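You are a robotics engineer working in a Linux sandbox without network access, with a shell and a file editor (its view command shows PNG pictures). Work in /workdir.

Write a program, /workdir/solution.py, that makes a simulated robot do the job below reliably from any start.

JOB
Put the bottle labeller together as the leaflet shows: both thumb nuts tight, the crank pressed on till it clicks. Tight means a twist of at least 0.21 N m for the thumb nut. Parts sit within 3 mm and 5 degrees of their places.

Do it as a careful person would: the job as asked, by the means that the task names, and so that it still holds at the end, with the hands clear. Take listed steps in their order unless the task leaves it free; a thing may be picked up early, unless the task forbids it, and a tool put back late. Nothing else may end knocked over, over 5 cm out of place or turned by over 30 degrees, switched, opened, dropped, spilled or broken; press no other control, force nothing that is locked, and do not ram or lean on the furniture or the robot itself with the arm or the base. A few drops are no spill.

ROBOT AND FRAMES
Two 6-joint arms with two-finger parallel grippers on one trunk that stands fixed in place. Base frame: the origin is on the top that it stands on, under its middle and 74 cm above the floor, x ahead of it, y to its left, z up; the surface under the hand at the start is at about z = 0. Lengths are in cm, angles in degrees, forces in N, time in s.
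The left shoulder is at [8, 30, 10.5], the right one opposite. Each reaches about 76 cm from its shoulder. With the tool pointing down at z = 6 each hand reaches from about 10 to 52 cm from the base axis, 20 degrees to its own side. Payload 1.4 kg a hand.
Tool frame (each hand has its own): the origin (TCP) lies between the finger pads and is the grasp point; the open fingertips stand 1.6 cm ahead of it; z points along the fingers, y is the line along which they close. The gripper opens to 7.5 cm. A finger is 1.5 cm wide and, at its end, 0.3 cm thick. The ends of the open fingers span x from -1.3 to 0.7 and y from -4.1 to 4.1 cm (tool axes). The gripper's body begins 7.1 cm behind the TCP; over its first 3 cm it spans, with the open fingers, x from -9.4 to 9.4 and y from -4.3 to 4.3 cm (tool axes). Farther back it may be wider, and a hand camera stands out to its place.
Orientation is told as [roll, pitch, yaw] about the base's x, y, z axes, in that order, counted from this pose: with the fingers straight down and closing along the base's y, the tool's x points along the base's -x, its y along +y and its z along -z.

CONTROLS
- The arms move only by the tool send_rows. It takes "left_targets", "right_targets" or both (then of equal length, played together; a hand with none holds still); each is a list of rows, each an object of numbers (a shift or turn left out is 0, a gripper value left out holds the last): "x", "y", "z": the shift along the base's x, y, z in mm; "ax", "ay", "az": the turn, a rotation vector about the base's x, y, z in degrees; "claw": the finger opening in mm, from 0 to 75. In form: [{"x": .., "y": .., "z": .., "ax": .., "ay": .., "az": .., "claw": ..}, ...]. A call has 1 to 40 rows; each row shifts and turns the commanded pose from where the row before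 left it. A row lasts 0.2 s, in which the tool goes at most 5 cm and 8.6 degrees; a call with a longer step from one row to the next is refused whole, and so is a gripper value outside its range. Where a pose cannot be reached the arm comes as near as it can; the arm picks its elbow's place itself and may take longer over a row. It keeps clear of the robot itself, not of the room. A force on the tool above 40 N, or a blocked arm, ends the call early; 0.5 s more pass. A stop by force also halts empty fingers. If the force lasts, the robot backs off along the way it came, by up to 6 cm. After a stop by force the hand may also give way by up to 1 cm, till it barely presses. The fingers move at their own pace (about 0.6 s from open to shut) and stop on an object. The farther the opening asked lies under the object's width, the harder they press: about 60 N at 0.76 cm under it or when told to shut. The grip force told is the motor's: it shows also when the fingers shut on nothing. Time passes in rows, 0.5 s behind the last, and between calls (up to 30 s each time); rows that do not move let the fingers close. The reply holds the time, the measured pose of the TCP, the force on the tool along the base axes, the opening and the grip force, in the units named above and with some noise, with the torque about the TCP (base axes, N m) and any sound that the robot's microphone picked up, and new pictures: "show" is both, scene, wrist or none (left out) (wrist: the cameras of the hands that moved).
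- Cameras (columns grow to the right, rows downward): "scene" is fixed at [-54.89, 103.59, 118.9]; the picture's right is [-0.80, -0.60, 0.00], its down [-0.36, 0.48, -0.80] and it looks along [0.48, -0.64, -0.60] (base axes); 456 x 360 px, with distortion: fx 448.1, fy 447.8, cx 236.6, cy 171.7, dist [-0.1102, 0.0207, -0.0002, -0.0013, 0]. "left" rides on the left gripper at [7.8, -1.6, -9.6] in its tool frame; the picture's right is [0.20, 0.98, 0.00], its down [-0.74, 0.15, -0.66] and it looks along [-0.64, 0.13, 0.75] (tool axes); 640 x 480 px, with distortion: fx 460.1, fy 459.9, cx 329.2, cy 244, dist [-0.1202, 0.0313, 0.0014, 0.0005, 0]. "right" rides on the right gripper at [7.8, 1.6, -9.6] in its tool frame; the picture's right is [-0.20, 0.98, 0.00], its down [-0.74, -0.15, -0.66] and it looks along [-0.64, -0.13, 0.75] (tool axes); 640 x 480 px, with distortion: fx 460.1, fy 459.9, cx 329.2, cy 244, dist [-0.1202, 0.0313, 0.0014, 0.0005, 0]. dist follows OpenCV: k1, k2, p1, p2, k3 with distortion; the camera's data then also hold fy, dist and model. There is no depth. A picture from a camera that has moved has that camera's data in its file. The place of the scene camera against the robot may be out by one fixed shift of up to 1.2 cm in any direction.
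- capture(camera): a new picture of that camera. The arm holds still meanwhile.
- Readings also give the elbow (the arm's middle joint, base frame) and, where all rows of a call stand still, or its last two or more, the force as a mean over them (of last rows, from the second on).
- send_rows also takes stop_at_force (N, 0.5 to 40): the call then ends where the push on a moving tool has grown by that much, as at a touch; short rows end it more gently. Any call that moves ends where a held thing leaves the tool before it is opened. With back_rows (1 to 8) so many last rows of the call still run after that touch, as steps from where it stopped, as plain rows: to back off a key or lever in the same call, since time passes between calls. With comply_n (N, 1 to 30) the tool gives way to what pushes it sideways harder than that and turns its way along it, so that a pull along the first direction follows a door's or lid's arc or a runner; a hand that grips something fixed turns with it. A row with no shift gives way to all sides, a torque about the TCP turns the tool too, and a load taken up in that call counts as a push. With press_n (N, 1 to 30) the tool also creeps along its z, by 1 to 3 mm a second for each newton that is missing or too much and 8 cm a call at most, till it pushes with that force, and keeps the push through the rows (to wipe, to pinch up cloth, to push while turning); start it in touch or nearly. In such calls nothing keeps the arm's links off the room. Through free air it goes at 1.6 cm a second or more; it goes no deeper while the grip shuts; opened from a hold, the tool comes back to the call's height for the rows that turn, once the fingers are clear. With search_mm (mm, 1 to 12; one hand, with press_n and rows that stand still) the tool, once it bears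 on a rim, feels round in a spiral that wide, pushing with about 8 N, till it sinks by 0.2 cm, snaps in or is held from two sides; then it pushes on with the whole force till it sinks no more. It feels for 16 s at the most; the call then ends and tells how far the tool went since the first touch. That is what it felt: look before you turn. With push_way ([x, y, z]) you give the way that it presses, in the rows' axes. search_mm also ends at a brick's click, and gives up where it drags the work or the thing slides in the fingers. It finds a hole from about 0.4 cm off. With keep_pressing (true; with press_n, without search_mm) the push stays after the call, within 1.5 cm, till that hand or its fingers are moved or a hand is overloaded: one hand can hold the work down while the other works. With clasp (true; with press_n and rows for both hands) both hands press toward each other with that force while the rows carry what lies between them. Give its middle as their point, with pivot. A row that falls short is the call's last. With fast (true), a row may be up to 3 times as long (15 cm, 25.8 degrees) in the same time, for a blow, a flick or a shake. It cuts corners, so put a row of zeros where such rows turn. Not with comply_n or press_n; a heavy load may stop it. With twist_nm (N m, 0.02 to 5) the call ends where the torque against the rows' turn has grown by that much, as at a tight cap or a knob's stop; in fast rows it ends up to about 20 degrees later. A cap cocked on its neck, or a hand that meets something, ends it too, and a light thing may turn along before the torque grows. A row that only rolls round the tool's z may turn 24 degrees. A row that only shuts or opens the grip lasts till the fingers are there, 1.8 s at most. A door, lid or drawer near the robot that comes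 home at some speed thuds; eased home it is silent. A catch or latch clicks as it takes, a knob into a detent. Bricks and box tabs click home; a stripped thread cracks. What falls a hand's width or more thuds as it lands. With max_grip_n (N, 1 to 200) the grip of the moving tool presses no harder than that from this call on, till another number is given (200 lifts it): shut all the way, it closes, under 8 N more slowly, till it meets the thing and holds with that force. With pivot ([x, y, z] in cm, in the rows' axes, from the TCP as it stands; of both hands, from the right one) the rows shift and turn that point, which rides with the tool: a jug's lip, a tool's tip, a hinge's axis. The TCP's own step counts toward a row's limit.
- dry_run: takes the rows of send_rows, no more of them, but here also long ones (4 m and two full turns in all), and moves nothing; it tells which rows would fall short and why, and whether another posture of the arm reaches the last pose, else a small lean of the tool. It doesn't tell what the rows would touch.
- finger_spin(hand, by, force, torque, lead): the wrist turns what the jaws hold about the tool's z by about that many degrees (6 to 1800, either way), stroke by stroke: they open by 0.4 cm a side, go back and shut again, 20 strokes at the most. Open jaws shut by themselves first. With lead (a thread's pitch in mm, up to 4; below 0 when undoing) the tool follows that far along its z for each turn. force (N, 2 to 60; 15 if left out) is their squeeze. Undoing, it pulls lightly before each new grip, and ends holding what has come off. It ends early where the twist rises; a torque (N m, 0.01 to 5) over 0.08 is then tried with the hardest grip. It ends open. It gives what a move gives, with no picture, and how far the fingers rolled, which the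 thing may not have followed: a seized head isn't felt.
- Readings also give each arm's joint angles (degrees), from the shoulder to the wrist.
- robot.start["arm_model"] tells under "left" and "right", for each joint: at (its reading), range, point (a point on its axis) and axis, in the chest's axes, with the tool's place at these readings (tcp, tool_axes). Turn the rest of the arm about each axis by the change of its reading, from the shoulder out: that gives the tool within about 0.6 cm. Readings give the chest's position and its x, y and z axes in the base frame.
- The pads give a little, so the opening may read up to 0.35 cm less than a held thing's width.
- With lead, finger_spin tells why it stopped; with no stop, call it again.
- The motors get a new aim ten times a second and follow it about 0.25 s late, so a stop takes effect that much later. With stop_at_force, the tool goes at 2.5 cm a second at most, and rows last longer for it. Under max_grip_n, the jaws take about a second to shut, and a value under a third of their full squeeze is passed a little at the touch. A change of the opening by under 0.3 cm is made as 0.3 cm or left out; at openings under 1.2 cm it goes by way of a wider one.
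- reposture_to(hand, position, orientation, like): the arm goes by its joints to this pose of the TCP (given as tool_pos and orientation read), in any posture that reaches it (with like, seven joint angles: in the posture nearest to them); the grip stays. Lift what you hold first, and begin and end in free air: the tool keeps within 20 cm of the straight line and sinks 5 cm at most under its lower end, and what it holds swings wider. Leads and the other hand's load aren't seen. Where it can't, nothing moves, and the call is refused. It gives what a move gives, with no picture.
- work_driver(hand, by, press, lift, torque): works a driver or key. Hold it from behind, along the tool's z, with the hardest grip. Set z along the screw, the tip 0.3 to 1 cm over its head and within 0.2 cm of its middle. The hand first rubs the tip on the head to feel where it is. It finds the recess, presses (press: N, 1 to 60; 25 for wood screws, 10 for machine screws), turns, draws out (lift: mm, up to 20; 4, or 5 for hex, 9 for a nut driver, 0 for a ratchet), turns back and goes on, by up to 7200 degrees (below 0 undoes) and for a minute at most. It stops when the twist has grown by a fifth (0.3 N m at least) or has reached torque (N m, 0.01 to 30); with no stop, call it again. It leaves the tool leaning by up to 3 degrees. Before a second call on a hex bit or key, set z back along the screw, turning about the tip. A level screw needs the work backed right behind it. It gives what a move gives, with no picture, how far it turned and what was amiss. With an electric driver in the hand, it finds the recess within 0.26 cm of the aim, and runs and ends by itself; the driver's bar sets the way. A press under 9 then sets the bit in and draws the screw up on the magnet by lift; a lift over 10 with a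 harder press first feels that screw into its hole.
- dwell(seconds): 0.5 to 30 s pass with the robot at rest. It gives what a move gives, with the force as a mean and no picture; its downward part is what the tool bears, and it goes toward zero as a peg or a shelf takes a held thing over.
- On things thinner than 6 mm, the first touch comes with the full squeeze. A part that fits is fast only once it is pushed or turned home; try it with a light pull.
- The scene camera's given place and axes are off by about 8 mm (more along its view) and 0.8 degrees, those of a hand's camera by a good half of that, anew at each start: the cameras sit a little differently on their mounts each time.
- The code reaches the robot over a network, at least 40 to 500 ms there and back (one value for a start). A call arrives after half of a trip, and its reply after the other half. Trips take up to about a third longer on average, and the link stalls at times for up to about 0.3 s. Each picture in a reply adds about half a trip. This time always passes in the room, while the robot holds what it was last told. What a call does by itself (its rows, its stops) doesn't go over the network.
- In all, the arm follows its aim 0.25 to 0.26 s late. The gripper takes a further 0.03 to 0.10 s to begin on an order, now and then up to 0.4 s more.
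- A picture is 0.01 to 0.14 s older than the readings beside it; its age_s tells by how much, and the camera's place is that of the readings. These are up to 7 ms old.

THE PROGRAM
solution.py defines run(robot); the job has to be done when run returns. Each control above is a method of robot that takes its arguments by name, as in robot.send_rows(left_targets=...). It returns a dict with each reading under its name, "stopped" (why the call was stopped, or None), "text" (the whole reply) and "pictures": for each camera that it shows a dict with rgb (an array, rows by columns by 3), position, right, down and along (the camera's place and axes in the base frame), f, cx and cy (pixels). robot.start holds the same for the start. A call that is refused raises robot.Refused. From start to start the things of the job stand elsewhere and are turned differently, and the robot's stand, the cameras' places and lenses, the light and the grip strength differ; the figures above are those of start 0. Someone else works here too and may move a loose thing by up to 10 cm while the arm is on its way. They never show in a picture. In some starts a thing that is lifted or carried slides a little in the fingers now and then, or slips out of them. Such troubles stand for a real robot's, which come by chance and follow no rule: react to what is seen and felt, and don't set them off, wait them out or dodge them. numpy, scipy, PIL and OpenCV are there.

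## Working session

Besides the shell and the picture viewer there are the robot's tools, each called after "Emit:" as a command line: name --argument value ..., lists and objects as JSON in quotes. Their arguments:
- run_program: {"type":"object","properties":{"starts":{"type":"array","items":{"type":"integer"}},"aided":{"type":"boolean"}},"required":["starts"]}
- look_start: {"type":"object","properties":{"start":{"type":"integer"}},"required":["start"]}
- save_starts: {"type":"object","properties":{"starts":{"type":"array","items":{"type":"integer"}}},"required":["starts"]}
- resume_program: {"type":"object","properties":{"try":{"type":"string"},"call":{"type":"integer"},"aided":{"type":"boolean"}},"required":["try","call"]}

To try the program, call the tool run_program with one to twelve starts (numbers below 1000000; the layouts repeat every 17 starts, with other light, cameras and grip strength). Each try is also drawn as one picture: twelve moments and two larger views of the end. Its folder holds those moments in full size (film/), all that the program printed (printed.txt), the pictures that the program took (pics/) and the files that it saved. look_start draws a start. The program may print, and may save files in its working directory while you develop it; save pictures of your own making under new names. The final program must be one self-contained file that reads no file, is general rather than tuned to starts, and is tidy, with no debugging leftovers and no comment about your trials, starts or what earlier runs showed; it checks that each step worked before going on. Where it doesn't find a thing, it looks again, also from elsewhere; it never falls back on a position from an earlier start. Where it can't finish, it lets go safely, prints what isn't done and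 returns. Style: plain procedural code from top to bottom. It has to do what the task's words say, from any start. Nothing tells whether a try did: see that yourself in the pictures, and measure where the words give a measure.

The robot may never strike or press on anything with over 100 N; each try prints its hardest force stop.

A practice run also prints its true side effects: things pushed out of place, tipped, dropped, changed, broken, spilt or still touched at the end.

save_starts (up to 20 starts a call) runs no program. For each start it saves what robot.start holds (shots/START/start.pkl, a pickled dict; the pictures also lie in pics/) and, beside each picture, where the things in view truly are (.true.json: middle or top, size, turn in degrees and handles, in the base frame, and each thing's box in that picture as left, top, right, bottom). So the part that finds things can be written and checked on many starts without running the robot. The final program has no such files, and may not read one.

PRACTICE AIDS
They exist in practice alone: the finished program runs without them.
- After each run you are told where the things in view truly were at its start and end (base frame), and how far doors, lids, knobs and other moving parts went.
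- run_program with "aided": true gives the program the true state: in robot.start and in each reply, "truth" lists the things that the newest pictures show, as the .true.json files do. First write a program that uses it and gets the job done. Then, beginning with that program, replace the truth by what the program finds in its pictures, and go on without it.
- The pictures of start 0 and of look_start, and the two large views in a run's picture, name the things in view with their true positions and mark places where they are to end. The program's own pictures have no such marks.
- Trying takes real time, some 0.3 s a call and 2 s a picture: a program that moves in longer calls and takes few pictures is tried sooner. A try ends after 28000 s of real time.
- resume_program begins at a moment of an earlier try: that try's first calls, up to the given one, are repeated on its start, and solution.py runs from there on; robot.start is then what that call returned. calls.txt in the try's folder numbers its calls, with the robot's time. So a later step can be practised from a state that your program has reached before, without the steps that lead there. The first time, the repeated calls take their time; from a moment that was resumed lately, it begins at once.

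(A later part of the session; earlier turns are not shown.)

```bash
cd /workdir && ls && cat build.sh && wc -l src/*.py && cat src/85_handling.py
```

```text
ba.pkl
build.sh
dev.py
ed.py
explore2.py
explore_head.py
fake.py
hooks.py
kin.py
layouts.py
lg.sh
mont.py
pics
plan_views.py
resume.py
runs
sba.py
sh.py
shots
show_truth.py
solution.py
src
src_v1
src_v2
src_v3
start0
t1.py
t10.py
t11.py
t12.py
t13.py
t14.py
t15.py
t16.py
t17.py
t18.py
t19.py
t2.py
t20.py
t21.py
t21b.py
t22.py
t23.py
t24.py
t25.py
t26.py
t27.py
t28.py
t29.py
t3.py
t30.py
t31.py
t4.py
t5.py
t6.py
t7.py
t8.py
t9.py
views.txt
vis0.py
vis1.py
#!/bin/bash
cd /workdir; cat src/*.py hooks.py "$@" > solution.py; python -c "import ast;ast.parse(open('solution.py').read())"; python -m pyflakes solution.py 2>/dev/null; wc -l solution.py
   19 src/00_head.py
  145 src/10_arm.py
   70 src/20_shapes.py
  121 src/30_space.py
  163 src/40_moves.py
  233 src/50_seeing.py
  250 src/60_finding.py
  233 src/70_looking.py
  175 src/80_planning.py
  448 src/85_handling.py
 1857 total


# ---------------------------------------------------------------- handling parts

HOPS = ((0, 0), (-1, 0), (1, 0), (0, 1), (0, -1), (-2, 0), (2, 0))


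def score_in(name, T, view):
    _, share, count, _ = fit(name, T, [view], (3, 2), [0.03] * 3 + [0.003] * 3, 1.5)
    return share * agreement(name, T, [view]) if count > 15 else None


def grips_width(hand, width):
    return -min(0.7, 0.8 * width) < opening(hand) - width < 0.4


def is_holding(hand):
    return bool(ARM[hand]['load']) and grips_width(hand, ARM[hand]['load']['grip']['width'])


def held_pose(hand):
    return true_pose(hand) @ ARM[hand]['load']['pose']


def shut(hand, force):
    send(hand, [ARM[hand]['aim']] * 5, claw=0, max_grip_n=force)


def release(hand, width):
    send(hand, [ARM[hand]['aim']] * 3, claw=width, max_grip_n=200)


def approach(name, hand, tool, width):
    """Brings the hand near its pose at a part and takes a last look. Returns that pose, put right."""
    on_part, way = inv(THINGS[name]) @ tool, way_out(tool)
    make_room(hand)
    travel(hand, solve(hand, shift(*3.5 * way) @ tool)[0], width)
    home_in(hand, tool, way, (3.0, 2.6))
    view = look(hand)
    T = fit(name, THINGS[name], [view], (20, 14, 9, 6, 4, 3, 2), [0.5, 0.5, 0.04, 0.01, 0.01, 0.01], 0.01,
            view['T'][:3, :3])[0]
    score = score_in(name, T, view)
    note('approach', name, score=score, moved=change(THINGS[name], T, centre(name)), view=view, items=[(name, T)])
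    if score is not None and score < 0.25:
        raise Trouble('the %s is no longer where it was' % name)
    THINGS[name] = levelled(name, T)
    return THINGS[name] @ on_part


def grip_part(name, grasp):
    """Closes the fingers on a part where it is."""
    hand, grip = grasp['hand'], grasp['grip']
    tool = approach(name, hand, grasp['tool'], grip['open'])
    home_in(hand, tool, way_out(tool), (2.1, 1.6, 1.0, 0.4, 0.1, 0))
    shut(hand, handling(name)['force'])
    off = (inv(true_pose(hand)) @ tool)[:3, 3] * (1, 0, 1)
    note('closed', name, width=opening(hand), off=off, force=STATE['reply'][hand + '_finger_force'])
    if not grips_width(hand, grip['width']):
        raise Trouble('the fingers missed the %s' % name)
    ARM[hand]['load'] = dict(name=name, grip=grip, pose=shift(*off) @ inv(grip['pose']))
    STATE['last seen'][name] = centre(name)
    del THINGS[name]


def see_load(hand, view):
    """Finds how the part sits in the fingers, where it may have slid or turned."""
    load, tool = ARM[hand]['load'], view['tool']
    if not is_holding(hand):
        raise Trouble('the %s has slipped out of the fingers' % load['name'])
    sink = unit(tool[2, :3] * (-1, 0, -1))
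    slips = [np.zeros(6)] + [np.r_[far * sink, 0, 0, 0] for far in (-0.5, 0.5, 1.0)] \
        + [np.r_[0, 0, 0, 0, angle, 0] for angle in (-0.3, -0.15, 0.15, 0.3)]
    fits = [fit(load['name'], tool @ nudged(load['pose'], slip, np.array([0, 0, 0.8])), [view], (14, 9, 6, 4, 3, 2),
                [0.1, 0.05, 0.1, 0.01, 0.03, 0.01], 0.01, tool[:3, :3]) for slip in slips]
    T, share, count, _ = fits[np.argmax([found[1] - 0.06 * slip.any() for found, slip in zip(fits, slips)])]
    note('load', load['name'], share=share, count=count, all=np.array([f[1] for f in fits]), moved=change(load['pose'], inv(tool) @ T, load['pose'][:3, 3]), view=view, items=[(load['name'], T)])
    if share > 0.35:
        load['pose'] = inv(tool) @ turned_to_bore(load['name'], T, [view])


def see_deck(view):
    """The deck's pose as it shows from here."""
    T, share, count = deck_in(view)
    note('deck', 'deck', share=share, count=count, moved=change(THINGS['deck'], T, centre('deck')), view=view, items=[('deck', T)])
    if count > 120 and share < 0.22:
        STATE['deck lost'] = True
        raise Trouble('the deck is no longer where it was')
    return T if share > 0.3 else THINGS['deck']


def sag(hand):
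    """How far the aim lies under the tool; this is what makes the tool press."""
    return true_pose(hand)[2, 3] - aimed(hand)[2, 3]


def bearing(hand):
    return STATE['reply'][hand + '_force'][2]


def height_over(hand, T):
    return held_pose(hand)[2, 3] - T[2, 3]


def lower(hand, T, free, top=np.inf):
    """Lowers the held part towards the pose T till it bears on something. Returns how high over T it is then.

    Free is the arm's sag with nothing under the part. The steps grow once the part is below the height top.
    """
    while not (sag(hand) > free + 0.4 and bearing(hand) > 3.5 or sag(hand) > free + 1.3 or height_over(hand, T) < -0.6):
        if height_over(hand, T) < 0.1 and (bearing(hand) > 2 or sag(hand) > free + 0.8):
            break
        push(hand, 0.6 if bearing(hand) < 2 and 0.6 < height_over(hand, T) < top - 0.3 else 0.3)
        note('lower', '', height=height_over(hand, T), sag=sag(hand) - free, miss=miss(hand, T @ inv(ARM[hand]['load']['pose']), ARM[hand]['load']['pose'][:3, 3]), force=np.array(STATE['reply'][hand + '_force']))
    return height_over(hand, T)


def ease_off(hand):
    """Takes the push off what the hand bears on."""
    for _ in range(7):
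        if bearing(hand) > 3:
            push(hand, -min(0.09 * bearing(hand), 1.2))


def wiggle(hand, radius, twist):
    """Rubs the held part round in a circle on what it bears on, and twists it to and fro."""
    start, before, point = aimed(hand), true_pose(hand), ARM[hand]['load']['pose'][:3, 3]
    a = np.linspace(0, 2 * np.pi, max(15, int(110 * twist)))
    moves = np.c_[radius * np.cos(a), radius * np.sin(a), 0 * a, 0 * a, 0 * a, twist * np.sin(2 * a)]
    q, margin = solve(hand, np.array([nudged(start, x, apply(start, point)) for x in moves] + [start]))
    if margin.min() < -1.5 or not send(hand, q):
        raise Trouble('the %s hand was stopped' % hand)
    went = change(before, true_pose(hand), apply(before, point))
    note('wiggle', '', radius=radius, went=went, force=np.array(STATE['reply'][hand + '_force']))
    if went[2] < -0.15:
        correct(hand, went * (1, 1, 0, 0, 0, 1), point)


def let_go(hand):
    load = ARM[hand]['load']
    ease_off(hand)
    THINGS[load['name']], ARM[hand]['load'] = held_pose(hand), None
    release(hand, load['grip']['open'])
    rise(hand, way_out(aimed(hand)), 3.0)


def set_down(grasp):
    """Sets the held part down on the table."""
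    hand, load = grasp['hand'], ARM[grasp['hand']]['load']
    rest = grasp['tool'] @ inv(grasp['grip']['pose'])
    travel(hand, solve(hand, shift(z=2.5) @ grasp['tool'])[0])
    see_load(hand, look(hand))
    home_in(hand, rest @ inv(load['pose']), UP, (1.8, 1.2, 0.6), load['pose'][:3, 3])
    lower(hand, rest, sag(hand))
    let_go(hand)


def bring_over(name, grasp):
    """Brings the held part over its pin. Returns the pose of its seat as it shows, and the line of sight to the pin."""
    hand, entry = grasp['hand'], entry_of(name)
    load = ARM[hand]['load']
    on_deck = inv(THINGS['deck']) @ grasp['tool'] @ inv(grasp['grip']['pose'])
    goal = THINGS['deck'] @ on_deck
    travel(hand, solve(hand, shift(z=entry + HOVER) @ grasp['tool'])[0])
    for heights in ((1.4, 1.2), (1.0, 0.8)):
        home_in(hand, goal @ inv(load['pose']), UP, entry + np.array(heights), load['pose'][:3, 3])
        view = look(hand)
        see_load(hand, view)
        goal = see_deck(view) @ on_deck
    return goal, apply(seat(name), entry * UP) - view['T'][:3, 3]


def line_up(hand, T):
    """Brings the held part just over the pose T, and exactly in line with it."""
    load = ARM[hand]['load']
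    for _ in range(8):
        if height_over(hand, T) < 0.45:
            push(hand, -0.4)
    for height in (0.65, 0.5, 0.35, 0.25, 0.2, 0.15):
        x = miss(hand, T @ inv(load['pose']), load['pose'][:3, 3])
        note('over', '', miss=x)
        if height < 0.3 and norm(x[:2]) < 0.05 or x[2] > -0.1:
            break
        correct(hand, np.r_[0.8 * x[:2], np.clip(x[2] + height, -0.3, -0.05), 0.5 * x[3:]], load['pose'][:3, 3])


def work_down(name, hand, goal, top, enough):
    """Lowers the held part from over the height top, wiggling it where it sticks. Returns its first and last height."""
    line_up(hand, shift(z=top) @ goal)
    free = sag(hand)
    first = height = lower(hand, goal, free, top)
    for count, radius in enumerate((0.25, 0.3, 0.45, 0.6, 0.45)):
        if height < enough or count and height > top - 0.35:
            break
        wiggle(hand, radius, handling(name).get('twist', 0.12) * (1 + 0.25 * count))
        height = lower(hand, goal, free, top)
    return first, height


def insert(name, grasp):
    """Puts the held part on its pin and lowers it as far as it goes.

    Sight tells least along its own line, so a part that lands on the rim is tried farther along that line
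    first: the height at which it landed tells which way.
    """
    hand, entry = grasp['hand'], entry_of(name)
    enough = entry - 0.3 if 'nut' in name or name == 'crank' else 0.25
    for spacing in np.array([1, 1.5, 0.7]) * handling(name).get('hop', 0.18):
        goal, sight_line = bring_over(name, grasp)
        along = unit(sight_line * (1, 1, 0))
        first, height = work_down(name, hand, goal, entry, enough)
        lead = np.clip((first - entry) * (sight_line @ along) / sight_line[2], -0.3, 0.3)
        for ahead, aside in HOPS:
            if height < max(enough, entry - 0.6):
                break
            hop = (lead + spacing * ahead) * along + spacing * aside * np.cross(UP, along)
            note('hop', name, lead=lead, hop=hop, height=height - entry)
            height = work_down(name, hand, shift(*hop) @ goal, max(first, entry), enough)[1]
        if height < enough:
            if 'nut' in name:
                turn_along(twisted(aimed(hand), 6 * np.arange(1, 8)), twist_nm=0.2)
            return let_go(hand)
        ease_off(hand)
        rise(hand)
    STATE['deck lost'] = True
    raise Trouble('the %s did not go onto its place' % name)


# ---------------------------------------------------------------- nuts and crank

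def turn_along(poses, **options):
    """Turns the right hand through these poses. Returns whether the twist stopped it."""
    q, margin = solve('right', poses)
    before = true_pose('right')
    ran = margin.min() > -1.5 and send('right', q, **options)
    note('turn', '', ran=ran, went=change(before, true_pose('right'), before[:3, 3]), moment=np.array(STATE['reply']['right_moment']), force=np.array(STATE['reply']['right_force']), width=opening('right'))
    if not ran and 'torque' not in (STATE['reply']['stopped'] or ''):
        raise Trouble('the right hand was stopped while it turned')
    return not ran


def twisted(T, degrees):
    """The pose turned clockwise about its own upright, for each of the angles."""
    return frame(about(2, -np.radians(degrees)) @ T[:3, :3], T[:3, 3])


def twist():
    return STATE['reply']['right_moment'][2]


def turn_to(stroke, goal):
    """Turns the open right hand, where it is, to one of the stroke's directions."""
    at = np.argmax([np.trace(tool[:3, :3].T @ aimed('right')[:3, :3]) for tool in stroke])
    way = np.linspace(at, goal, abs(goal - at) + 1).astype(int)
    turn_along(shift(*aimed('right')[:3, 3] - stroke[at, :3, 3]) @ stroke[way])


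def tighten(idle):
    """Turns the gripped nut on, a degree at a time. Returns whether its twist has grown enough over the idle one."""
    for _ in range(36):
        turn_along(twisted(aimed('right'), np.array([1.0, 1.0, 1.0])))
        if twist() > idle + TIGHT:
            return True
    return False


def screw(name):
    """Runs a nut down its thread, stroke by stroke, and tightens it."""
    hand, grip = 'right', handling(name)['grips'][0]
    (stroke, way_in), over = nut_stroke(name), np.clip(off_seat(name, THINGS[name])[1], 0, 0.9)
    tool = approach(name, hand, shift(z=over) @ stroke[way_in], grip['width'] + 1.4)
    stroke = shift(*(tool - stroke[way_in])[:2, 3], 0.1) @ stroke
    home_in(hand, stroke[way_in], UP, over + np.array([2.1, 1.5, 0.9, 0.4, 0.2]))
    idle, seated, turns = [0.08], False, (len(stroke) - 1) / 60
    for count in range(int(10 / turns)):
        turn_to(stroke, 0)
        home_in(hand, stroke[0], UP, max(over - LEAD * turns * count, 0) + np.array([0.05, 0]))
        shut(hand, 50 if seated else 30)
        if not grips_width(hand, grip['width']):
            raise Trouble('the fingers missed the %s' % name)
        if seated and tighten(np.median(idle)):
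            print('The %s is tight at %.2f N m.' % (name, twist() - np.median(idle)))
            STATE['tight'].add(name)
            break
        if not seated:
            push(hand, 0.15)
        seated = not seated and turn_along(shift(*aimed(hand)[:3, 3] - stroke[0, :3, 3]) @ stroke[1:], twist_nm=0.2)
        if not seated:
            idle.append(twist())
        release(hand, grip['width'] + 1.4)
    release(hand, grip['width'] + 1.4)
    turn_to(stroke, way_in)
    THINGS[name] = seat(name)
    rise(hand, UP, 3.0)


def crank_angle(T, deck):
    return np.degrees(yaw_of(inv(deck) @ T))


def fasten_crank():
    """Takes the crank on its shaft by the hub, turns it to where the leaflet has it and presses it till it clicks."""
    name, hand = 'crank', 'right'
    angle, options = crank_angle(THINGS[name], THINGS['deck']), []
    level = seat(name) @ frame(about(2, np.radians(angle)), (0, 0, 0.15))
    for grip in grips((0, 0, 1.3), 2.4, (0, -6, 6, -12, 12), (0, 180), pads=PADS[:1]):
        for share in (1, 0.5):
            tools = twisted(level @ grip['pose'], np.linspace(0, share * angle, 12))
            q, margin = solve(hand, frame(t=np.outer((0, 3.5), UP))[:, None] @ tools)
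            room = min(margin.min() / 6, clearance(hand, q[0], grip['open'], [name, 'deck', 'winding spool']).min(), 1.5)
            merit = room - grip['cost'] + 2 * share * (room > 0.3 or abs(angle) < 20)
            options.append((merit, share, dict(hand=hand, tool=tools[0], grip=dict(grip, pose=inv(THINGS[name]) @ tools[0]))))
    _, share, grasp = max(options, key=lambda option: option[0])
    note('crank', name, angle=angle, options=np.array([o[0] for o in options]))
    grip_part(name, grasp)
    angle *= share
    for _ in range(3):
        if abs(angle) > 1 and turn_along(twisted(aimed(hand), np.linspace(0, angle, int(abs(angle) / 5) + 2)[1:]), twist_nm=0.4):
            break
        view = look(hand)
        see_load(hand, view)
        angle = crank_angle(held_pose(hand), see_deck(view)) * (share == 1)
    if share == 1:
        press(hand)
    let_go(hand)


def press(hand):
    """Pushes the held part straight down, harder and harder, till something clicks."""
    free, start = sag(hand), true_pose(hand)
    while not STATE['clicked'] and bearing(hand) < 34 and sag(hand) < free + 6:
        aside = 0.04 * np.array(STATE['reply'][hand + '_force'][:2])
        correct(hand, np.r_[aside, -0.35, 0, 0, 0], np.zeros(3), 0.3)
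        off = miss(hand, start, np.zeros(3))
        note('press', '', miss=off, sag=sag(hand) - free, force=np.array(STATE['reply'][hand + '_force']))
        if norm(off[:2]) > 1.2 or off[2] > 2:
            break


# ---------------------------------------------------------------- the job

def is_on_pin(name, T):
    beside, over, lean = off_seat(name, T)
    return beside < 0.5 and over < entry_of(name) - 0.1 and lean < 0.2


def is_done(name):
    beside, over, lean = off_seat(name, THINGS[name])
    note('check', name, beside=beside, over=over, lean=np.degrees(lean))
    if name == 'crank' and not (STATE['clicked'] and abs(crank_angle(THINGS[name], THINGS['deck'])) < 4):
        return False
    return ('nut' not in name or name in STATE['tight']) and beside < 0.3 and abs(over) < 0.27 and lean < np.radians(4.5)


def mount(name):
    """Takes a part to its seat, by way of the table if it has to be gripped anew, and sees that it sits there."""
    if STATE.pop('deck lost', False):
        find_again('deck')
    hand = side_of(name)
    for _ in range(7):
        locate(name, hand)
        if is_done(name):
            THINGS[name] = seat(name)
            return
        hand = 'right'
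        if 'nut' in name and is_on_pin(name, THINGS[name]):
            screw(name)
        elif name == 'crank' and is_on_pin(name, THINGS[name]):
            fasten_crank()
        else:
            _, source, target, final = plan(name)
            note('plan', name, hand=source['hand'], final=final, costs=np.array([source['cost'], target['cost'], source['grip']['cost']]), tilts=np.degrees(np.arccos(-0.99999 * np.array([source['tool'][2, 2], target['tool'][2, 2]]))), at=centre(name))
            grip_part(name, source)
            rise(source['hand'])
            if final:
                insert(name, target)
                hand = source['hand']
            else:
                set_down(target)
    raise Trouble('the %s does not come to sit in its place' % name)


def put_aside(hand):
    """Sets the held part down on a free spot, upright or else as it hangs."""
    load, R = ARM[hand]['load'], held_pose(hand)[:3, :3]
    rise(hand)
    for way in (upright(R[:, 2] * np.sign(R[2, 2])) @ R, R):
        grasps = [grasp for spot in free_spots(load['name']) for yaw in np.radians([0, -60, 60])
                  for grasp in rate_grasps(load['name'], resting_at(load['name'], about(2, yaw) @ way, spot))
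                  if grasp['hand'] == hand and grasp['grip'] is load['grip'] and np.isfinite(grasp['cost'])]
        if grasps:
            return set_down(min(grasps, key=lambda grasp: grasp['cost']))
    raise Trouble('no place was found to set the %s down' % load['name'])


def free_hand(hand, attempt):
    """Empties a hand and lifts it clear. A part that is on its pin is left there."""
    load = ARM[hand]['load']
    if not is_holding(hand):
        if load:
            STATE['last seen'][load['name']], ARM[hand]['load'] = held_pose(hand)[:3, 3], None
        release(hand, opening(hand) + 1.5)
        rise(hand, way_out(aimed(hand)))
    elif is_on_pin(load['name'], held_pose(hand)):
        let_go(hand)
    elif attempt < 2:
        put_aside(hand)
    else:
        lower(hand, np.eye(4), sag(hand))
        let_go(hand)


def recover():
    for hand in ARM:
        for attempt in range(4):
            try:
                free_hand(hand, attempt)
                break
            except Trouble as trouble:
                print(trouble)


def managed(step, attempts, *arguments):
    """Tries a step again after each trouble. Returns whether it got done."""
    for _ in range(attempts):
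        try:
            step(*arguments)
            return True
        except Trouble as trouble:
            print(trouble)
            STATE['shunned'] += [true_pose(hand) for hand in ARM]
            note('trouble', '', text=str(trouble) + ' | ' + str(STATE['reply']['stopped']))
            recover()
    return False


def run(robot):
    STATE.update({'robot': robot, 'reply': robot.start, 'wall': -58.5, 'unseen height': 9.5, 'sightings': [],
                  'last seen': {}, 'shunned': [], 'tight': set(), 'clicked': False})
    for hand in PARKED:
        set_up_arm(hand, robot.start)
    left = list(SEATS)
    if managed(survey, 2):
        while left and managed(mount, 5, left[0]):
            left.pop(0)
            STATE['shunned'].clear()
    for hand in ARM:
        managed(park, 2, hand)
    print('Not in place: ' + ', '.join(left) if left else 'The labeller is put together.')
```

```bash
cd /workdir && cat src/00_head.py src/10_arm.py src/20_shapes.py src/30_space.py
```

```text
"""Puts the bottle labeller together, in the order of its leaflet.

Lengths are in cm and angles in radians. Things are found by fitting the edges of their shapes to the
pictures of the hand cameras; the same pictures calibrate the arms against the deck and the boards.
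"""
import cv2
import numpy as np
from numpy.linalg import inv, norm
from scipy.optimize import least_squares
from scipy.spatial import ConvexHull
from scipy.spatial.transform import Rotation

DOWN = np.diag([-1.0, 1.0, -1.0])
UP = np.array([0.0, 0.0, 1.0])
MIDDLE = np.array([32.0, 0.0, 0.0])
JOINT_LOW = np.array([-140, -80, 32, -88, -84, -118])
JOINT_HIGH = np.array([140, 112, 165, 88, 84, 118])
PARKED = {'right': np.radians([-22, -18, 88, 78, 0, 0]), 'left': np.radians([35, -18, 88, 78, 0, 0])}
ARM, THINGS, STATE = {}, {}, {}
# ---------------------------------------------------------------- arms

def turn(v):
    return cv2.Rodrigues(np.asarray(v, float))[0]


def turn_of(R):
    return Rotation.from_matrix(R).as_rotvec()


def about(axis, a):
    """Rotations about a coordinate axis, for one angle or an array of angles."""
    a = np.asarray(a, float)
    R = np.zeros(a.shape + (3, 3))
    i, j = (axis + 1) % 3, (axis + 2) % 3
    R[..., axis, axis] = 1
    R[..., i, i] = R[..., j, j] = np.cos(a)
    R[..., j, i] = np.sin(a)
    R[..., i, j] = -np.sin(a)
    return R


def frame(R=np.eye(3), t=(0, 0, 0)):
    R, t = np.asarray(R, float), np.asarray(t, float)
    T = np.zeros(np.broadcast_shapes(R.shape[:-2], t.shape[:-1]) + (4, 4))
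    T[..., :3, :3], T[..., :3, 3], T[..., 3, 3] = R, t, 1
    return T


def shift(x=0.0, y=0.0, z=0.0):
    return frame(t=(x, y, z))


def apply(T, P):
    return P @ np.swapaxes(T[..., :3, :3], -1, -2) + (T[:3, 3] if T.ndim == 2 else T[..., None, :3, 3])


def nudged(T, x, pivot):
    """The frame T shifted by x[:3] and turned by x[3:] about the pivot."""
    R = turn(x[3:])
    return frame(R, pivot + x[:3] - R @ pivot) @ T


def unit(v):
    return v / (norm(v, axis=-1, keepdims=True) + 1e-12)


def set_up_arm(hand, start):
    model = start['arm_model'][hand]
    at = np.radians(model['at'])
    point = np.array(model['point']) + start['chest position']
    tcp = np.array(model['tcp']) + start['chest position']
    axes = np.array(model['tool_axes'])
    upper, fore = point[3] - point[1], point[4] - point[3]
    wrist = point[6] + axes[2] * ((point[5] - point[6]) @ axes[2])
    ARM[hand] = dict(
        base=np.r_[point[0, :2], point[1, 2]], out=norm((point[1] - point[0])[:2]),
        upper=norm(upper), fore=norm(fore), drop=norm(wrist - point[4]),
        tool=axes @ (tcp - wrist), bend=at[1] + at[3] - np.arccos(fore[2] / norm(fore)),
        fix=np.zeros(18), load=None)
    told = inv(read_pose(hand)) @ camera_pose(start['pictures'][hand])
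    ARM[hand].update(aim=joints(hand), told=told, mount=told)


def forward(hand, q):
    """The tool's frame, and points and axes of the joints, for joint angles as they are read."""
    a = ARM[hand]
    q = np.asarray(q, float)
    spin = about(2, q[..., 0])
    out, side, up = spin[..., 0], spin[..., 1], spin[..., 2]

    def link(length, angle):
        return length * (np.sin(angle)[..., None] * out + np.cos(angle)[..., None] * up)

    shoulder = a['base'] + a['out'] * out
    elbow = shoulder + link(a['upper'], q[..., 1])
    knuckle = elbow + link(a['fore'], q[..., 1] + q[..., 2] - a['bend'])
    pitch = q[..., 1] + q[..., 2] + q[..., 3]
    wrist = knuckle + link(a['drop'], pitch)
    R4 = spin @ about(1, pitch)
    R = R4 @ about(0, q[..., 4]) @ about(2, q[..., 5])
    points = np.stack([a['base'] + 0 * out, shoulder, elbow, knuckle, wrist, wrist], -2)
    axes = np.stack([up, side, side, side, R4[..., 0], R[..., 2]], -2)
    return frame(R, wrist + R @ a['tool']), points, axes


def inverse(hand, T):
    """Joint angles for a tool frame (or an array of them), and their margin to the limits in degrees."""
    a = ARM[hand]
    R = T[..., :3, :3]
    w = T[..., :3, 3] - R @ a['tool'] - a['base']
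    q1 = np.arctan2(w[..., 1], w[..., 0])
    L = about(2, -q1) @ R
    q5 = -np.arcsin(np.clip(L[..., 1, 2], -1, 1))
    q6 = np.arctan2(L[..., 1, 0], L[..., 1, 1])
    pitch = np.arctan2(L[..., 0, 2], L[..., 2, 2]) % (2 * np.pi)
    r = np.hypot(w[..., 0], w[..., 1]) - a['out'] - a['drop'] * np.sin(pitch)
    z = w[..., 2] - a['drop'] * np.cos(pitch)
    c = (r * r + z * z - a['upper'] ** 2 - a['fore'] ** 2) / (2 * a['upper'] * a['fore'])
    e = np.arccos(np.clip(c, -1, 1))
    q2 = np.arctan2(r, z) - np.arctan2(a['fore'] * np.sin(e), a['upper'] + a['fore'] * np.cos(e))
    q = np.stack([q1, q2, e + a['bend'], pitch - q2 - e - a['bend'], q5, q6], -1)
    margin = np.minimum(np.degrees(q) - JOINT_LOW, JOINT_HIGH - np.degrees(q)).min(-1)
    return q, np.where(np.abs(c) < 1, margin, -99.0)


def camera_pose(picture):
    axes = np.array([picture['right'], picture['down'], picture['along']]).T
    return frame(Rotation.from_matrix(axes).as_matrix(), picture['position'])


def read_pose(hand):
    reply = STATE['reply']
    R = Rotation.from_euler('xyz', reply[hand + '_orientation'], degrees=True).as_matrix()
    return frame(R @ DOWN, reply[hand + '_tool_pos'])


def joints(hand):
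    return inverse(hand, read_pose(hand))[0]


def opening(hand):
    return STATE['reply'][hand + '_gripper_width']


def base_fix(hand):
    return nudged(np.eye(4), ARM[hand]['fix'][6:12], MIDDLE)


def tool_fix(hand):
    return nudged(np.eye(4), ARM[hand]['fix'][12:], np.zeros(3))


def true_pose(hand, q=None):
    """Where the tool truly is, by the calibration, when the joints read q."""
    q = joints(hand) if q is None else q
    return base_fix(hand) @ forward(hand, q + ARM[hand]['fix'][:6])[0] @ tool_fix(hand)


def solve(hand, T):
    """Joint readings that put the tool truly at T, and their margin to the limits."""
    q, margin = inverse(hand, inv(base_fix(hand)) @ T @ inv(tool_fix(hand)))
    q = q - ARM[hand]['fix'][:6]
    room = np.minimum(np.degrees(q) - JOINT_LOW, JOINT_HIGH - np.degrees(q)).min(-1)
    return q, np.where(margin > -99, room, -99.0)


# ---------------------------------------------------------------- shapes
# A shape is made of upright cylinders (x, y, r, z0, z1) and boxes (x0, x1, y0, y1, z0, z1).
# Rings (x, y, r, z) and slots (x0, x1, y0, y1, z) are the rims of its holes.
# Its colour is two tints and their tolerance, and the range of its brightness, all against the table's white.
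# Its ups are those of its own directions that may point upward where it lies.

def bore(r, height, y=0.0):
    return [(0, y, r, 0), (0, y, r, height)]


def leaning(*angles):
    return [(np.sin(a), 0, np.cos(a)) for a in np.radians(angles)]


BLACK, WHITE = (0.0, -0.04, 0.19, -9, -0.55), (0.01, 0.02, 0.13, -0.8, 9)
BOARD = (-12.8, 12.8, -12.8, 12.8, 0, 0.8)
SHAPES = {
    'deck': dict(
        box=[(-7.97, 7.97, -12.55, 12.55, 0.08, 1.6), (-0.63, 4.71, -11.88, -10.16, 1.6, 2.98),
             (3.08, 4.02, -4.99, -4.05, 1.6, 6.93)],
        cyl=[(-4.97, y, 0.39, 1.6, 7.87) for y in (0.39, -3.21, -10.42)]
        + [(-4.97, -6.82, 0.69, 1.6, 6.82), (-4.97, -6.82, 0.38, 6.82, 8.89), (1.83, 7.18, 0.58, 1.6, 7.85),
           (1.83, 7.18, 0.38, 7.85, 9.5), (3.55, -4.52, 0.45, 6.93, 8.12)],
        slot=[(0, 4.08, -11.32, -10.72, 2.98)], step=0.3),
    'left board': dict(box=[BOARD], step=0.4),
    'right board': dict(box=[BOARD], step=0.4),
    'holders': dict(
        box=[(-10.9, -7.1, y - 0.4, y + 0.4, 0.8, 1.6) for y in (-1.6, 5.4)]
        + [(x - 0.3, x + 0.3, y - 0.4, y + 0.4, 1.6, 2.2) for x in (-10.6, -7.4) for y in (-1.6, 5.4)]
        + [(x - 0.3, x + 0.3, -11, -7, 0.8, 1.8) for x in (6.9, 8.1)] + [(9.5, 10.5, -0.8, 0.2, 0.8, 2.0)],
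        cyl=[(x, y, 0.33, 0.8, 2.2) for x, y in ((-1, -5.8), (-1.5, 2.3), (-1, 9.2), (5.8, -0.4))]),
    'leaflet': dict(box=[(0, 32.4, -21, 21, -0.4, 0)], step=0.6),
    'reel plate': dict(cyl=[(0, 0, 5, 0, 0.4), (0, 0, 1.85, 0.4, 2.2)], ring=bore(0.63, 2.2),
                       colour=(-0.47, -0.88, 0.25, -9, 9), ups=leaning(0, 12, 155, 180)),
    'label reel': dict(cyl=[(0, 0, 2.9, 0, 4.5)], ring=bore(1.9, 4.5) + bore(2.13, 4.5),
                       colour=(0.06, 0.2, 0.14, -1, 9), ups=leaning(0, 14, 90)),
    'reel cover': dict(cyl=[(0, 0, 1.85, 0, 0.6), (0, 0, 4, 0.6, 0.9), (0, 0, 1.29, 0.9, 2.2)], ring=bore(0.63, 2.2),
                       colour=BLACK, ups=leaning(0, 14, 155, 180)),
    'thumb nut': dict(cyl=[(0, 0, 0.8, 0, 0.58), (0, 0, 1.48, 0.58, 1.4)], ring=bore(0.41, 1.4),
                      colour=(0.31, 1.3, 0.25, -9, 9), ups=leaning(0, 22, 45, 90, 160, 180)),
    'guide roller': dict(cyl=[(0, 0, 1.1, 0.04, 4.96)], ring=bore(0.48, 5), colour=WHITE,
                         ups=leaning(0, 90, 65, 45, 20)),
    'press roller': dict(cyl=[(0, 0, 1.6, 0.04, 4.96)], ring=bore(0.48, 5),
                         colour=(1.0, 1.25, 0.22, -9, 9), ups=leaning(0, 90, 65, 45, 20)),
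    'bridge bar': dict(box=[(-1.3, 1.3, -6.8, 6.8, 0, 0.8)],
                       ring=[r for y in (-5.4, -1.8, 1.8, 5.4) for r in bore(0.46, 0.8, y)],
                       colour=(1.5, 0.88, 0.25, -9, 9), ups=[(0, 0, 1), (0, 0.15, 1), (0, 0.4, 1), (1, 0, 0)]),
    'peel plate': dict(box=[(-2, 2, -0.25, 0.25, 0, 5.6)], ups=[(0, 0, 1), (0, 1, 0)]),
    'winding spool': dict(cyl=[(0, 0, 2.6, 0, 0.3), (0, 0, 1.75, 0.3, 5.1), (0, 0, 2.6, 5.1, 5.4)],
                          slot=[(-0.54, 0.54, -0.54, 0.54, z) for z in (0, 5.4)],
                          colour=(-0.68, 0.15, 0.2, -9, 9), ups=leaning(0, 14, 90)),
    'crank': dict(cyl=[(0, 0, 1.2, 0, 1.9), (4, 0, 0.76, 1.8, 4.45)], box=[(0, 4.76, -0.64, 0.64, 1.2, 1.8)],
                  ring=[(0, 0, 0.48, 0)], colour=BLACK,
                  ups=[(0.1, 1, 0), (0.1, -1, 0), (-0.35, 0, 1), (0.6, 0, -1)]),
}
HELD_ON_BOARD = {'bridge bar': shift(-9, 2, 1.6), 'peel plate': frame(about(2, np.pi / 2), (7.5, -9, 0.8))}

# The parts in the leaflet's order: x, y and z of the seat on the deck, and the height at which the part enters.
SEATS = {
    'reel plate': (1.83, 7.18, 1.6, 9.5), 'label reel': (1.83, 7.18, 2.0, 9.5), 'reel cover': (1.83, 7.18, 5.9, 9.5),
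    'thumb nut 1': (1.83, 7.18, 8.1, 9.5), 'guide roller 1': (-4.97, 0.39, 1.6, 7.9),
    'guide roller 2': (-4.97, -3.21, 1.6, 7.9), 'press roller': (-4.97, -10.42, 1.6, 7.9),
    'bridge bar': (-4.97, -5.015, 6.8, 8.9), 'thumb nut 2': (-4.97, -6.82, 7.6, 8.9),
    'peel plate': (2.04, -11.02, 1.6, 3.0), 'winding spool': (3.55, -4.52, 1.6, 8.15), 'crank': (3.55, -4.52, 7.0, 8.15)}
HOVER = 1.6
LEAD = 0.125
TIGHT = 0.31
FOUND = 0.33


# ---------------------------------------------------------------- free space

def shape_of(name):
    return SHAPES[name.rstrip(' 12')]


def corners(shape):
    """Points round the rims of a shape's solids."""
    if 'corners' not in shape:
        points = []
        for x, y, r, z0, z1 in shape.get('cyl', []):
            a = np.linspace(0, 2 * np.pi, 8 + 4 * int(r), endpoint=False)
            points += [(x + r * np.cos(b), y + r * np.sin(b), z) for b in a for z in (z0, z1)]
        for x0, x1, y0, y1, z0, z1 in shape.get('box', []):
            points += [(x, y, z) for x in np.linspace(x0, x1, 3) for y in np.linspace(y0, y1, 5) for z in (z0, z1)]
        shape['corners'] = np.array(points)
    return shape['corners']


def middle_of(shape):
    return (corners(shape).min(0) + corners(shape).max(0)) / 2


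def centre(name):
    return apply(THINGS[name], middle_of(shape_of(name)))


def seat(name):
    return THINGS['deck'] @ shift(*SEATS[name][:3])


def entry_of(name):
    """How far over its seat a part is as it enters."""
    return SEATS[name][3] - SEATS[name][2]


def off_seat(name, T):
    """How far a part's axis is beside and over where it belongs, and how far it leans."""
    T, middle = inv(seat(name)) @ T, middle_of(shape_of(name)) * UP
    off, level = apply(T, middle) - middle, (T @ handling(name)['same'])[:, 2, 2].max()
    return norm(off[:2]), off[2], np.arccos(np.clip(level, -1, 1))


def yaw_of(T):
    return np.arctan2(T[..., 1, 0], T[..., 0, 0])


def gap_to_shape(shape, Q):
    gaps = []
    for x, y, r, z0, z1 in shape.get('cyl', []):
        gaps.append(np.c_[np.hypot(Q[:, 0] - x, Q[:, 1] - y) - r, np.maximum(z0 - Q[:, 2], Q[:, 2] - z1)])
    for box in shape.get('box', []):
        gaps.append(np.maximum(box[0::2] - Q, Q - box[1::2]))
    return np.min([norm(np.maximum(g, 0), axis=1) + np.minimum(g.max(1), 0) for g in gaps], 0)


def gap_to_things(P, skip=(), table=True):
    """Distance from each point to the table and to the things on it, exact up to 6 cm."""
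    flat = P.reshape(-1, 3)
    gaps = flat[:, 2] - (STATE['unseen height'] if table else -20)
    for name, T in THINGS.items():
        if name not in skip:
            rim = apply(T, corners(shape_of(name)))
            low = np.flatnonzero(flat[:, 2] < rim[:, 2].max() + 6)
            near = low[(np.abs(flat[low, :2] - rim[:, :2].mean(0)) < np.ptp(rim[:, :2], axis=0) / 2 + 7).all(1)]
            if len(near):
                gaps[near] = np.minimum(gaps[near], gap_to_shape(shape_of(name), apply(inv(T), flat[near])))
    return gaps.reshape(P.shape[:-1])


def gap_to_room(P):
    """Distance to the walls on the right, to the posts of the robot and to where the leaflet may be."""
    x, y, z = P[..., 0], P[..., 1], P[..., 2]
    gaps = [y + 70, np.maximum(y - STATE['wall'], 27 - x), np.hypot(x - 1, y) - 7]
    gaps += [np.maximum(np.hypot(x - a['base'][0], y - a['base'][1]) - 6.5, z - 15) for a in ARM.values()]
    if 'leaflet' not in THINGS:
        gaps.append(np.maximum(0.8 * (47 - x) + 0.58 * z, -37 - y))
    return np.min(gaps, 0)


def finger_balls():
    """Balls (x, y, z, r) that fill one finger, whose pad lies in the plane y = 0."""
    balls, z = [], 1.45
    while z > -7:
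        r = np.interp(-z, [-1.6, 1.1, 5], [0.15, 0.39, 1.2])
        back = np.interp(-z, [-1.6, 1.3, 3.1, 5, 6.5], [-0.3, -3.0, -4.7, -7.6, -9.4])
        count = int((0.68 - back) / max(0.4, 1.7 * r)) + 1
        balls += [(x, r, z, r + 0.03 * (1.45 - z)) for x in np.linspace(back + r, 0.68 - r, count)]
        z -= max(0.4, 1.5 * r)
    return np.array(balls)


FINGER_BALLS = finger_balls()
BODY_BALLS = np.array([(x, y, -9.0, 2.3) for x in (-7.6, -4.4, -1.2) for y in (-3, 0, 3)]
                      + [(-4.4, 0, -13, 3.8), (-4.4, 0, -17, 4.2)])


def hand_balls(hand, width):
    finger = FINGER_BALLS + (0, width / 2, 0, 0)
    eye = ARM[hand]['mount'][:3, 3]
    stalk = [np.r_[eye + (0.5, 0, -0.5), 2.2], np.r_[eye - (2.5, 0, 0), 1.2], np.r_[eye - (5, 0, 0), 1.2]]
    return np.vstack([finger, finger * (1, -1, 1, 1), BODY_BALLS, stalk])


def clearance(hand, q, width, skip=(), load=None):
    """The least gap round the hand, and round the points of its load, at each of the postures q."""
    balls = hand_balls(hand, width)
    if load is not None:
        balls = np.vstack([balls, np.c_[load, np.zeros(len(load))]])
    P = apply(true_pose(hand, q), balls[:, :3])
    _, links, axes = forward(hand, q)
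    shoulder, upper = links[:, None, 1], links[:, None, 2] - links[:, None, 1]
    along = np.clip(((P - shoulder) * upper).sum(-1) / (upper * upper).sum(-1), 0, 1)
    to_arm = norm(P - shoulder - along[..., None] * upper, axis=-1) - 4
    gaps = np.minimum(np.minimum(gap_to_things(P, skip), gap_to_room(P)), to_arm) - balls[:, 3]
    motors = np.stack([links[:, 3], links[:, 4] - 6 * axes[:, 4]], 1)
    to_motors = np.minimum(gap_to_things(motors, skip), gap_to_room(motors)).min(1) - 4.8
    to_axis = 0.4 * (norm((links[:, 4] - links[:, 0])[:, :2], axis=1) - 7)
    return np.min([gaps.min(1), to_motors, to_axis], 0)
```

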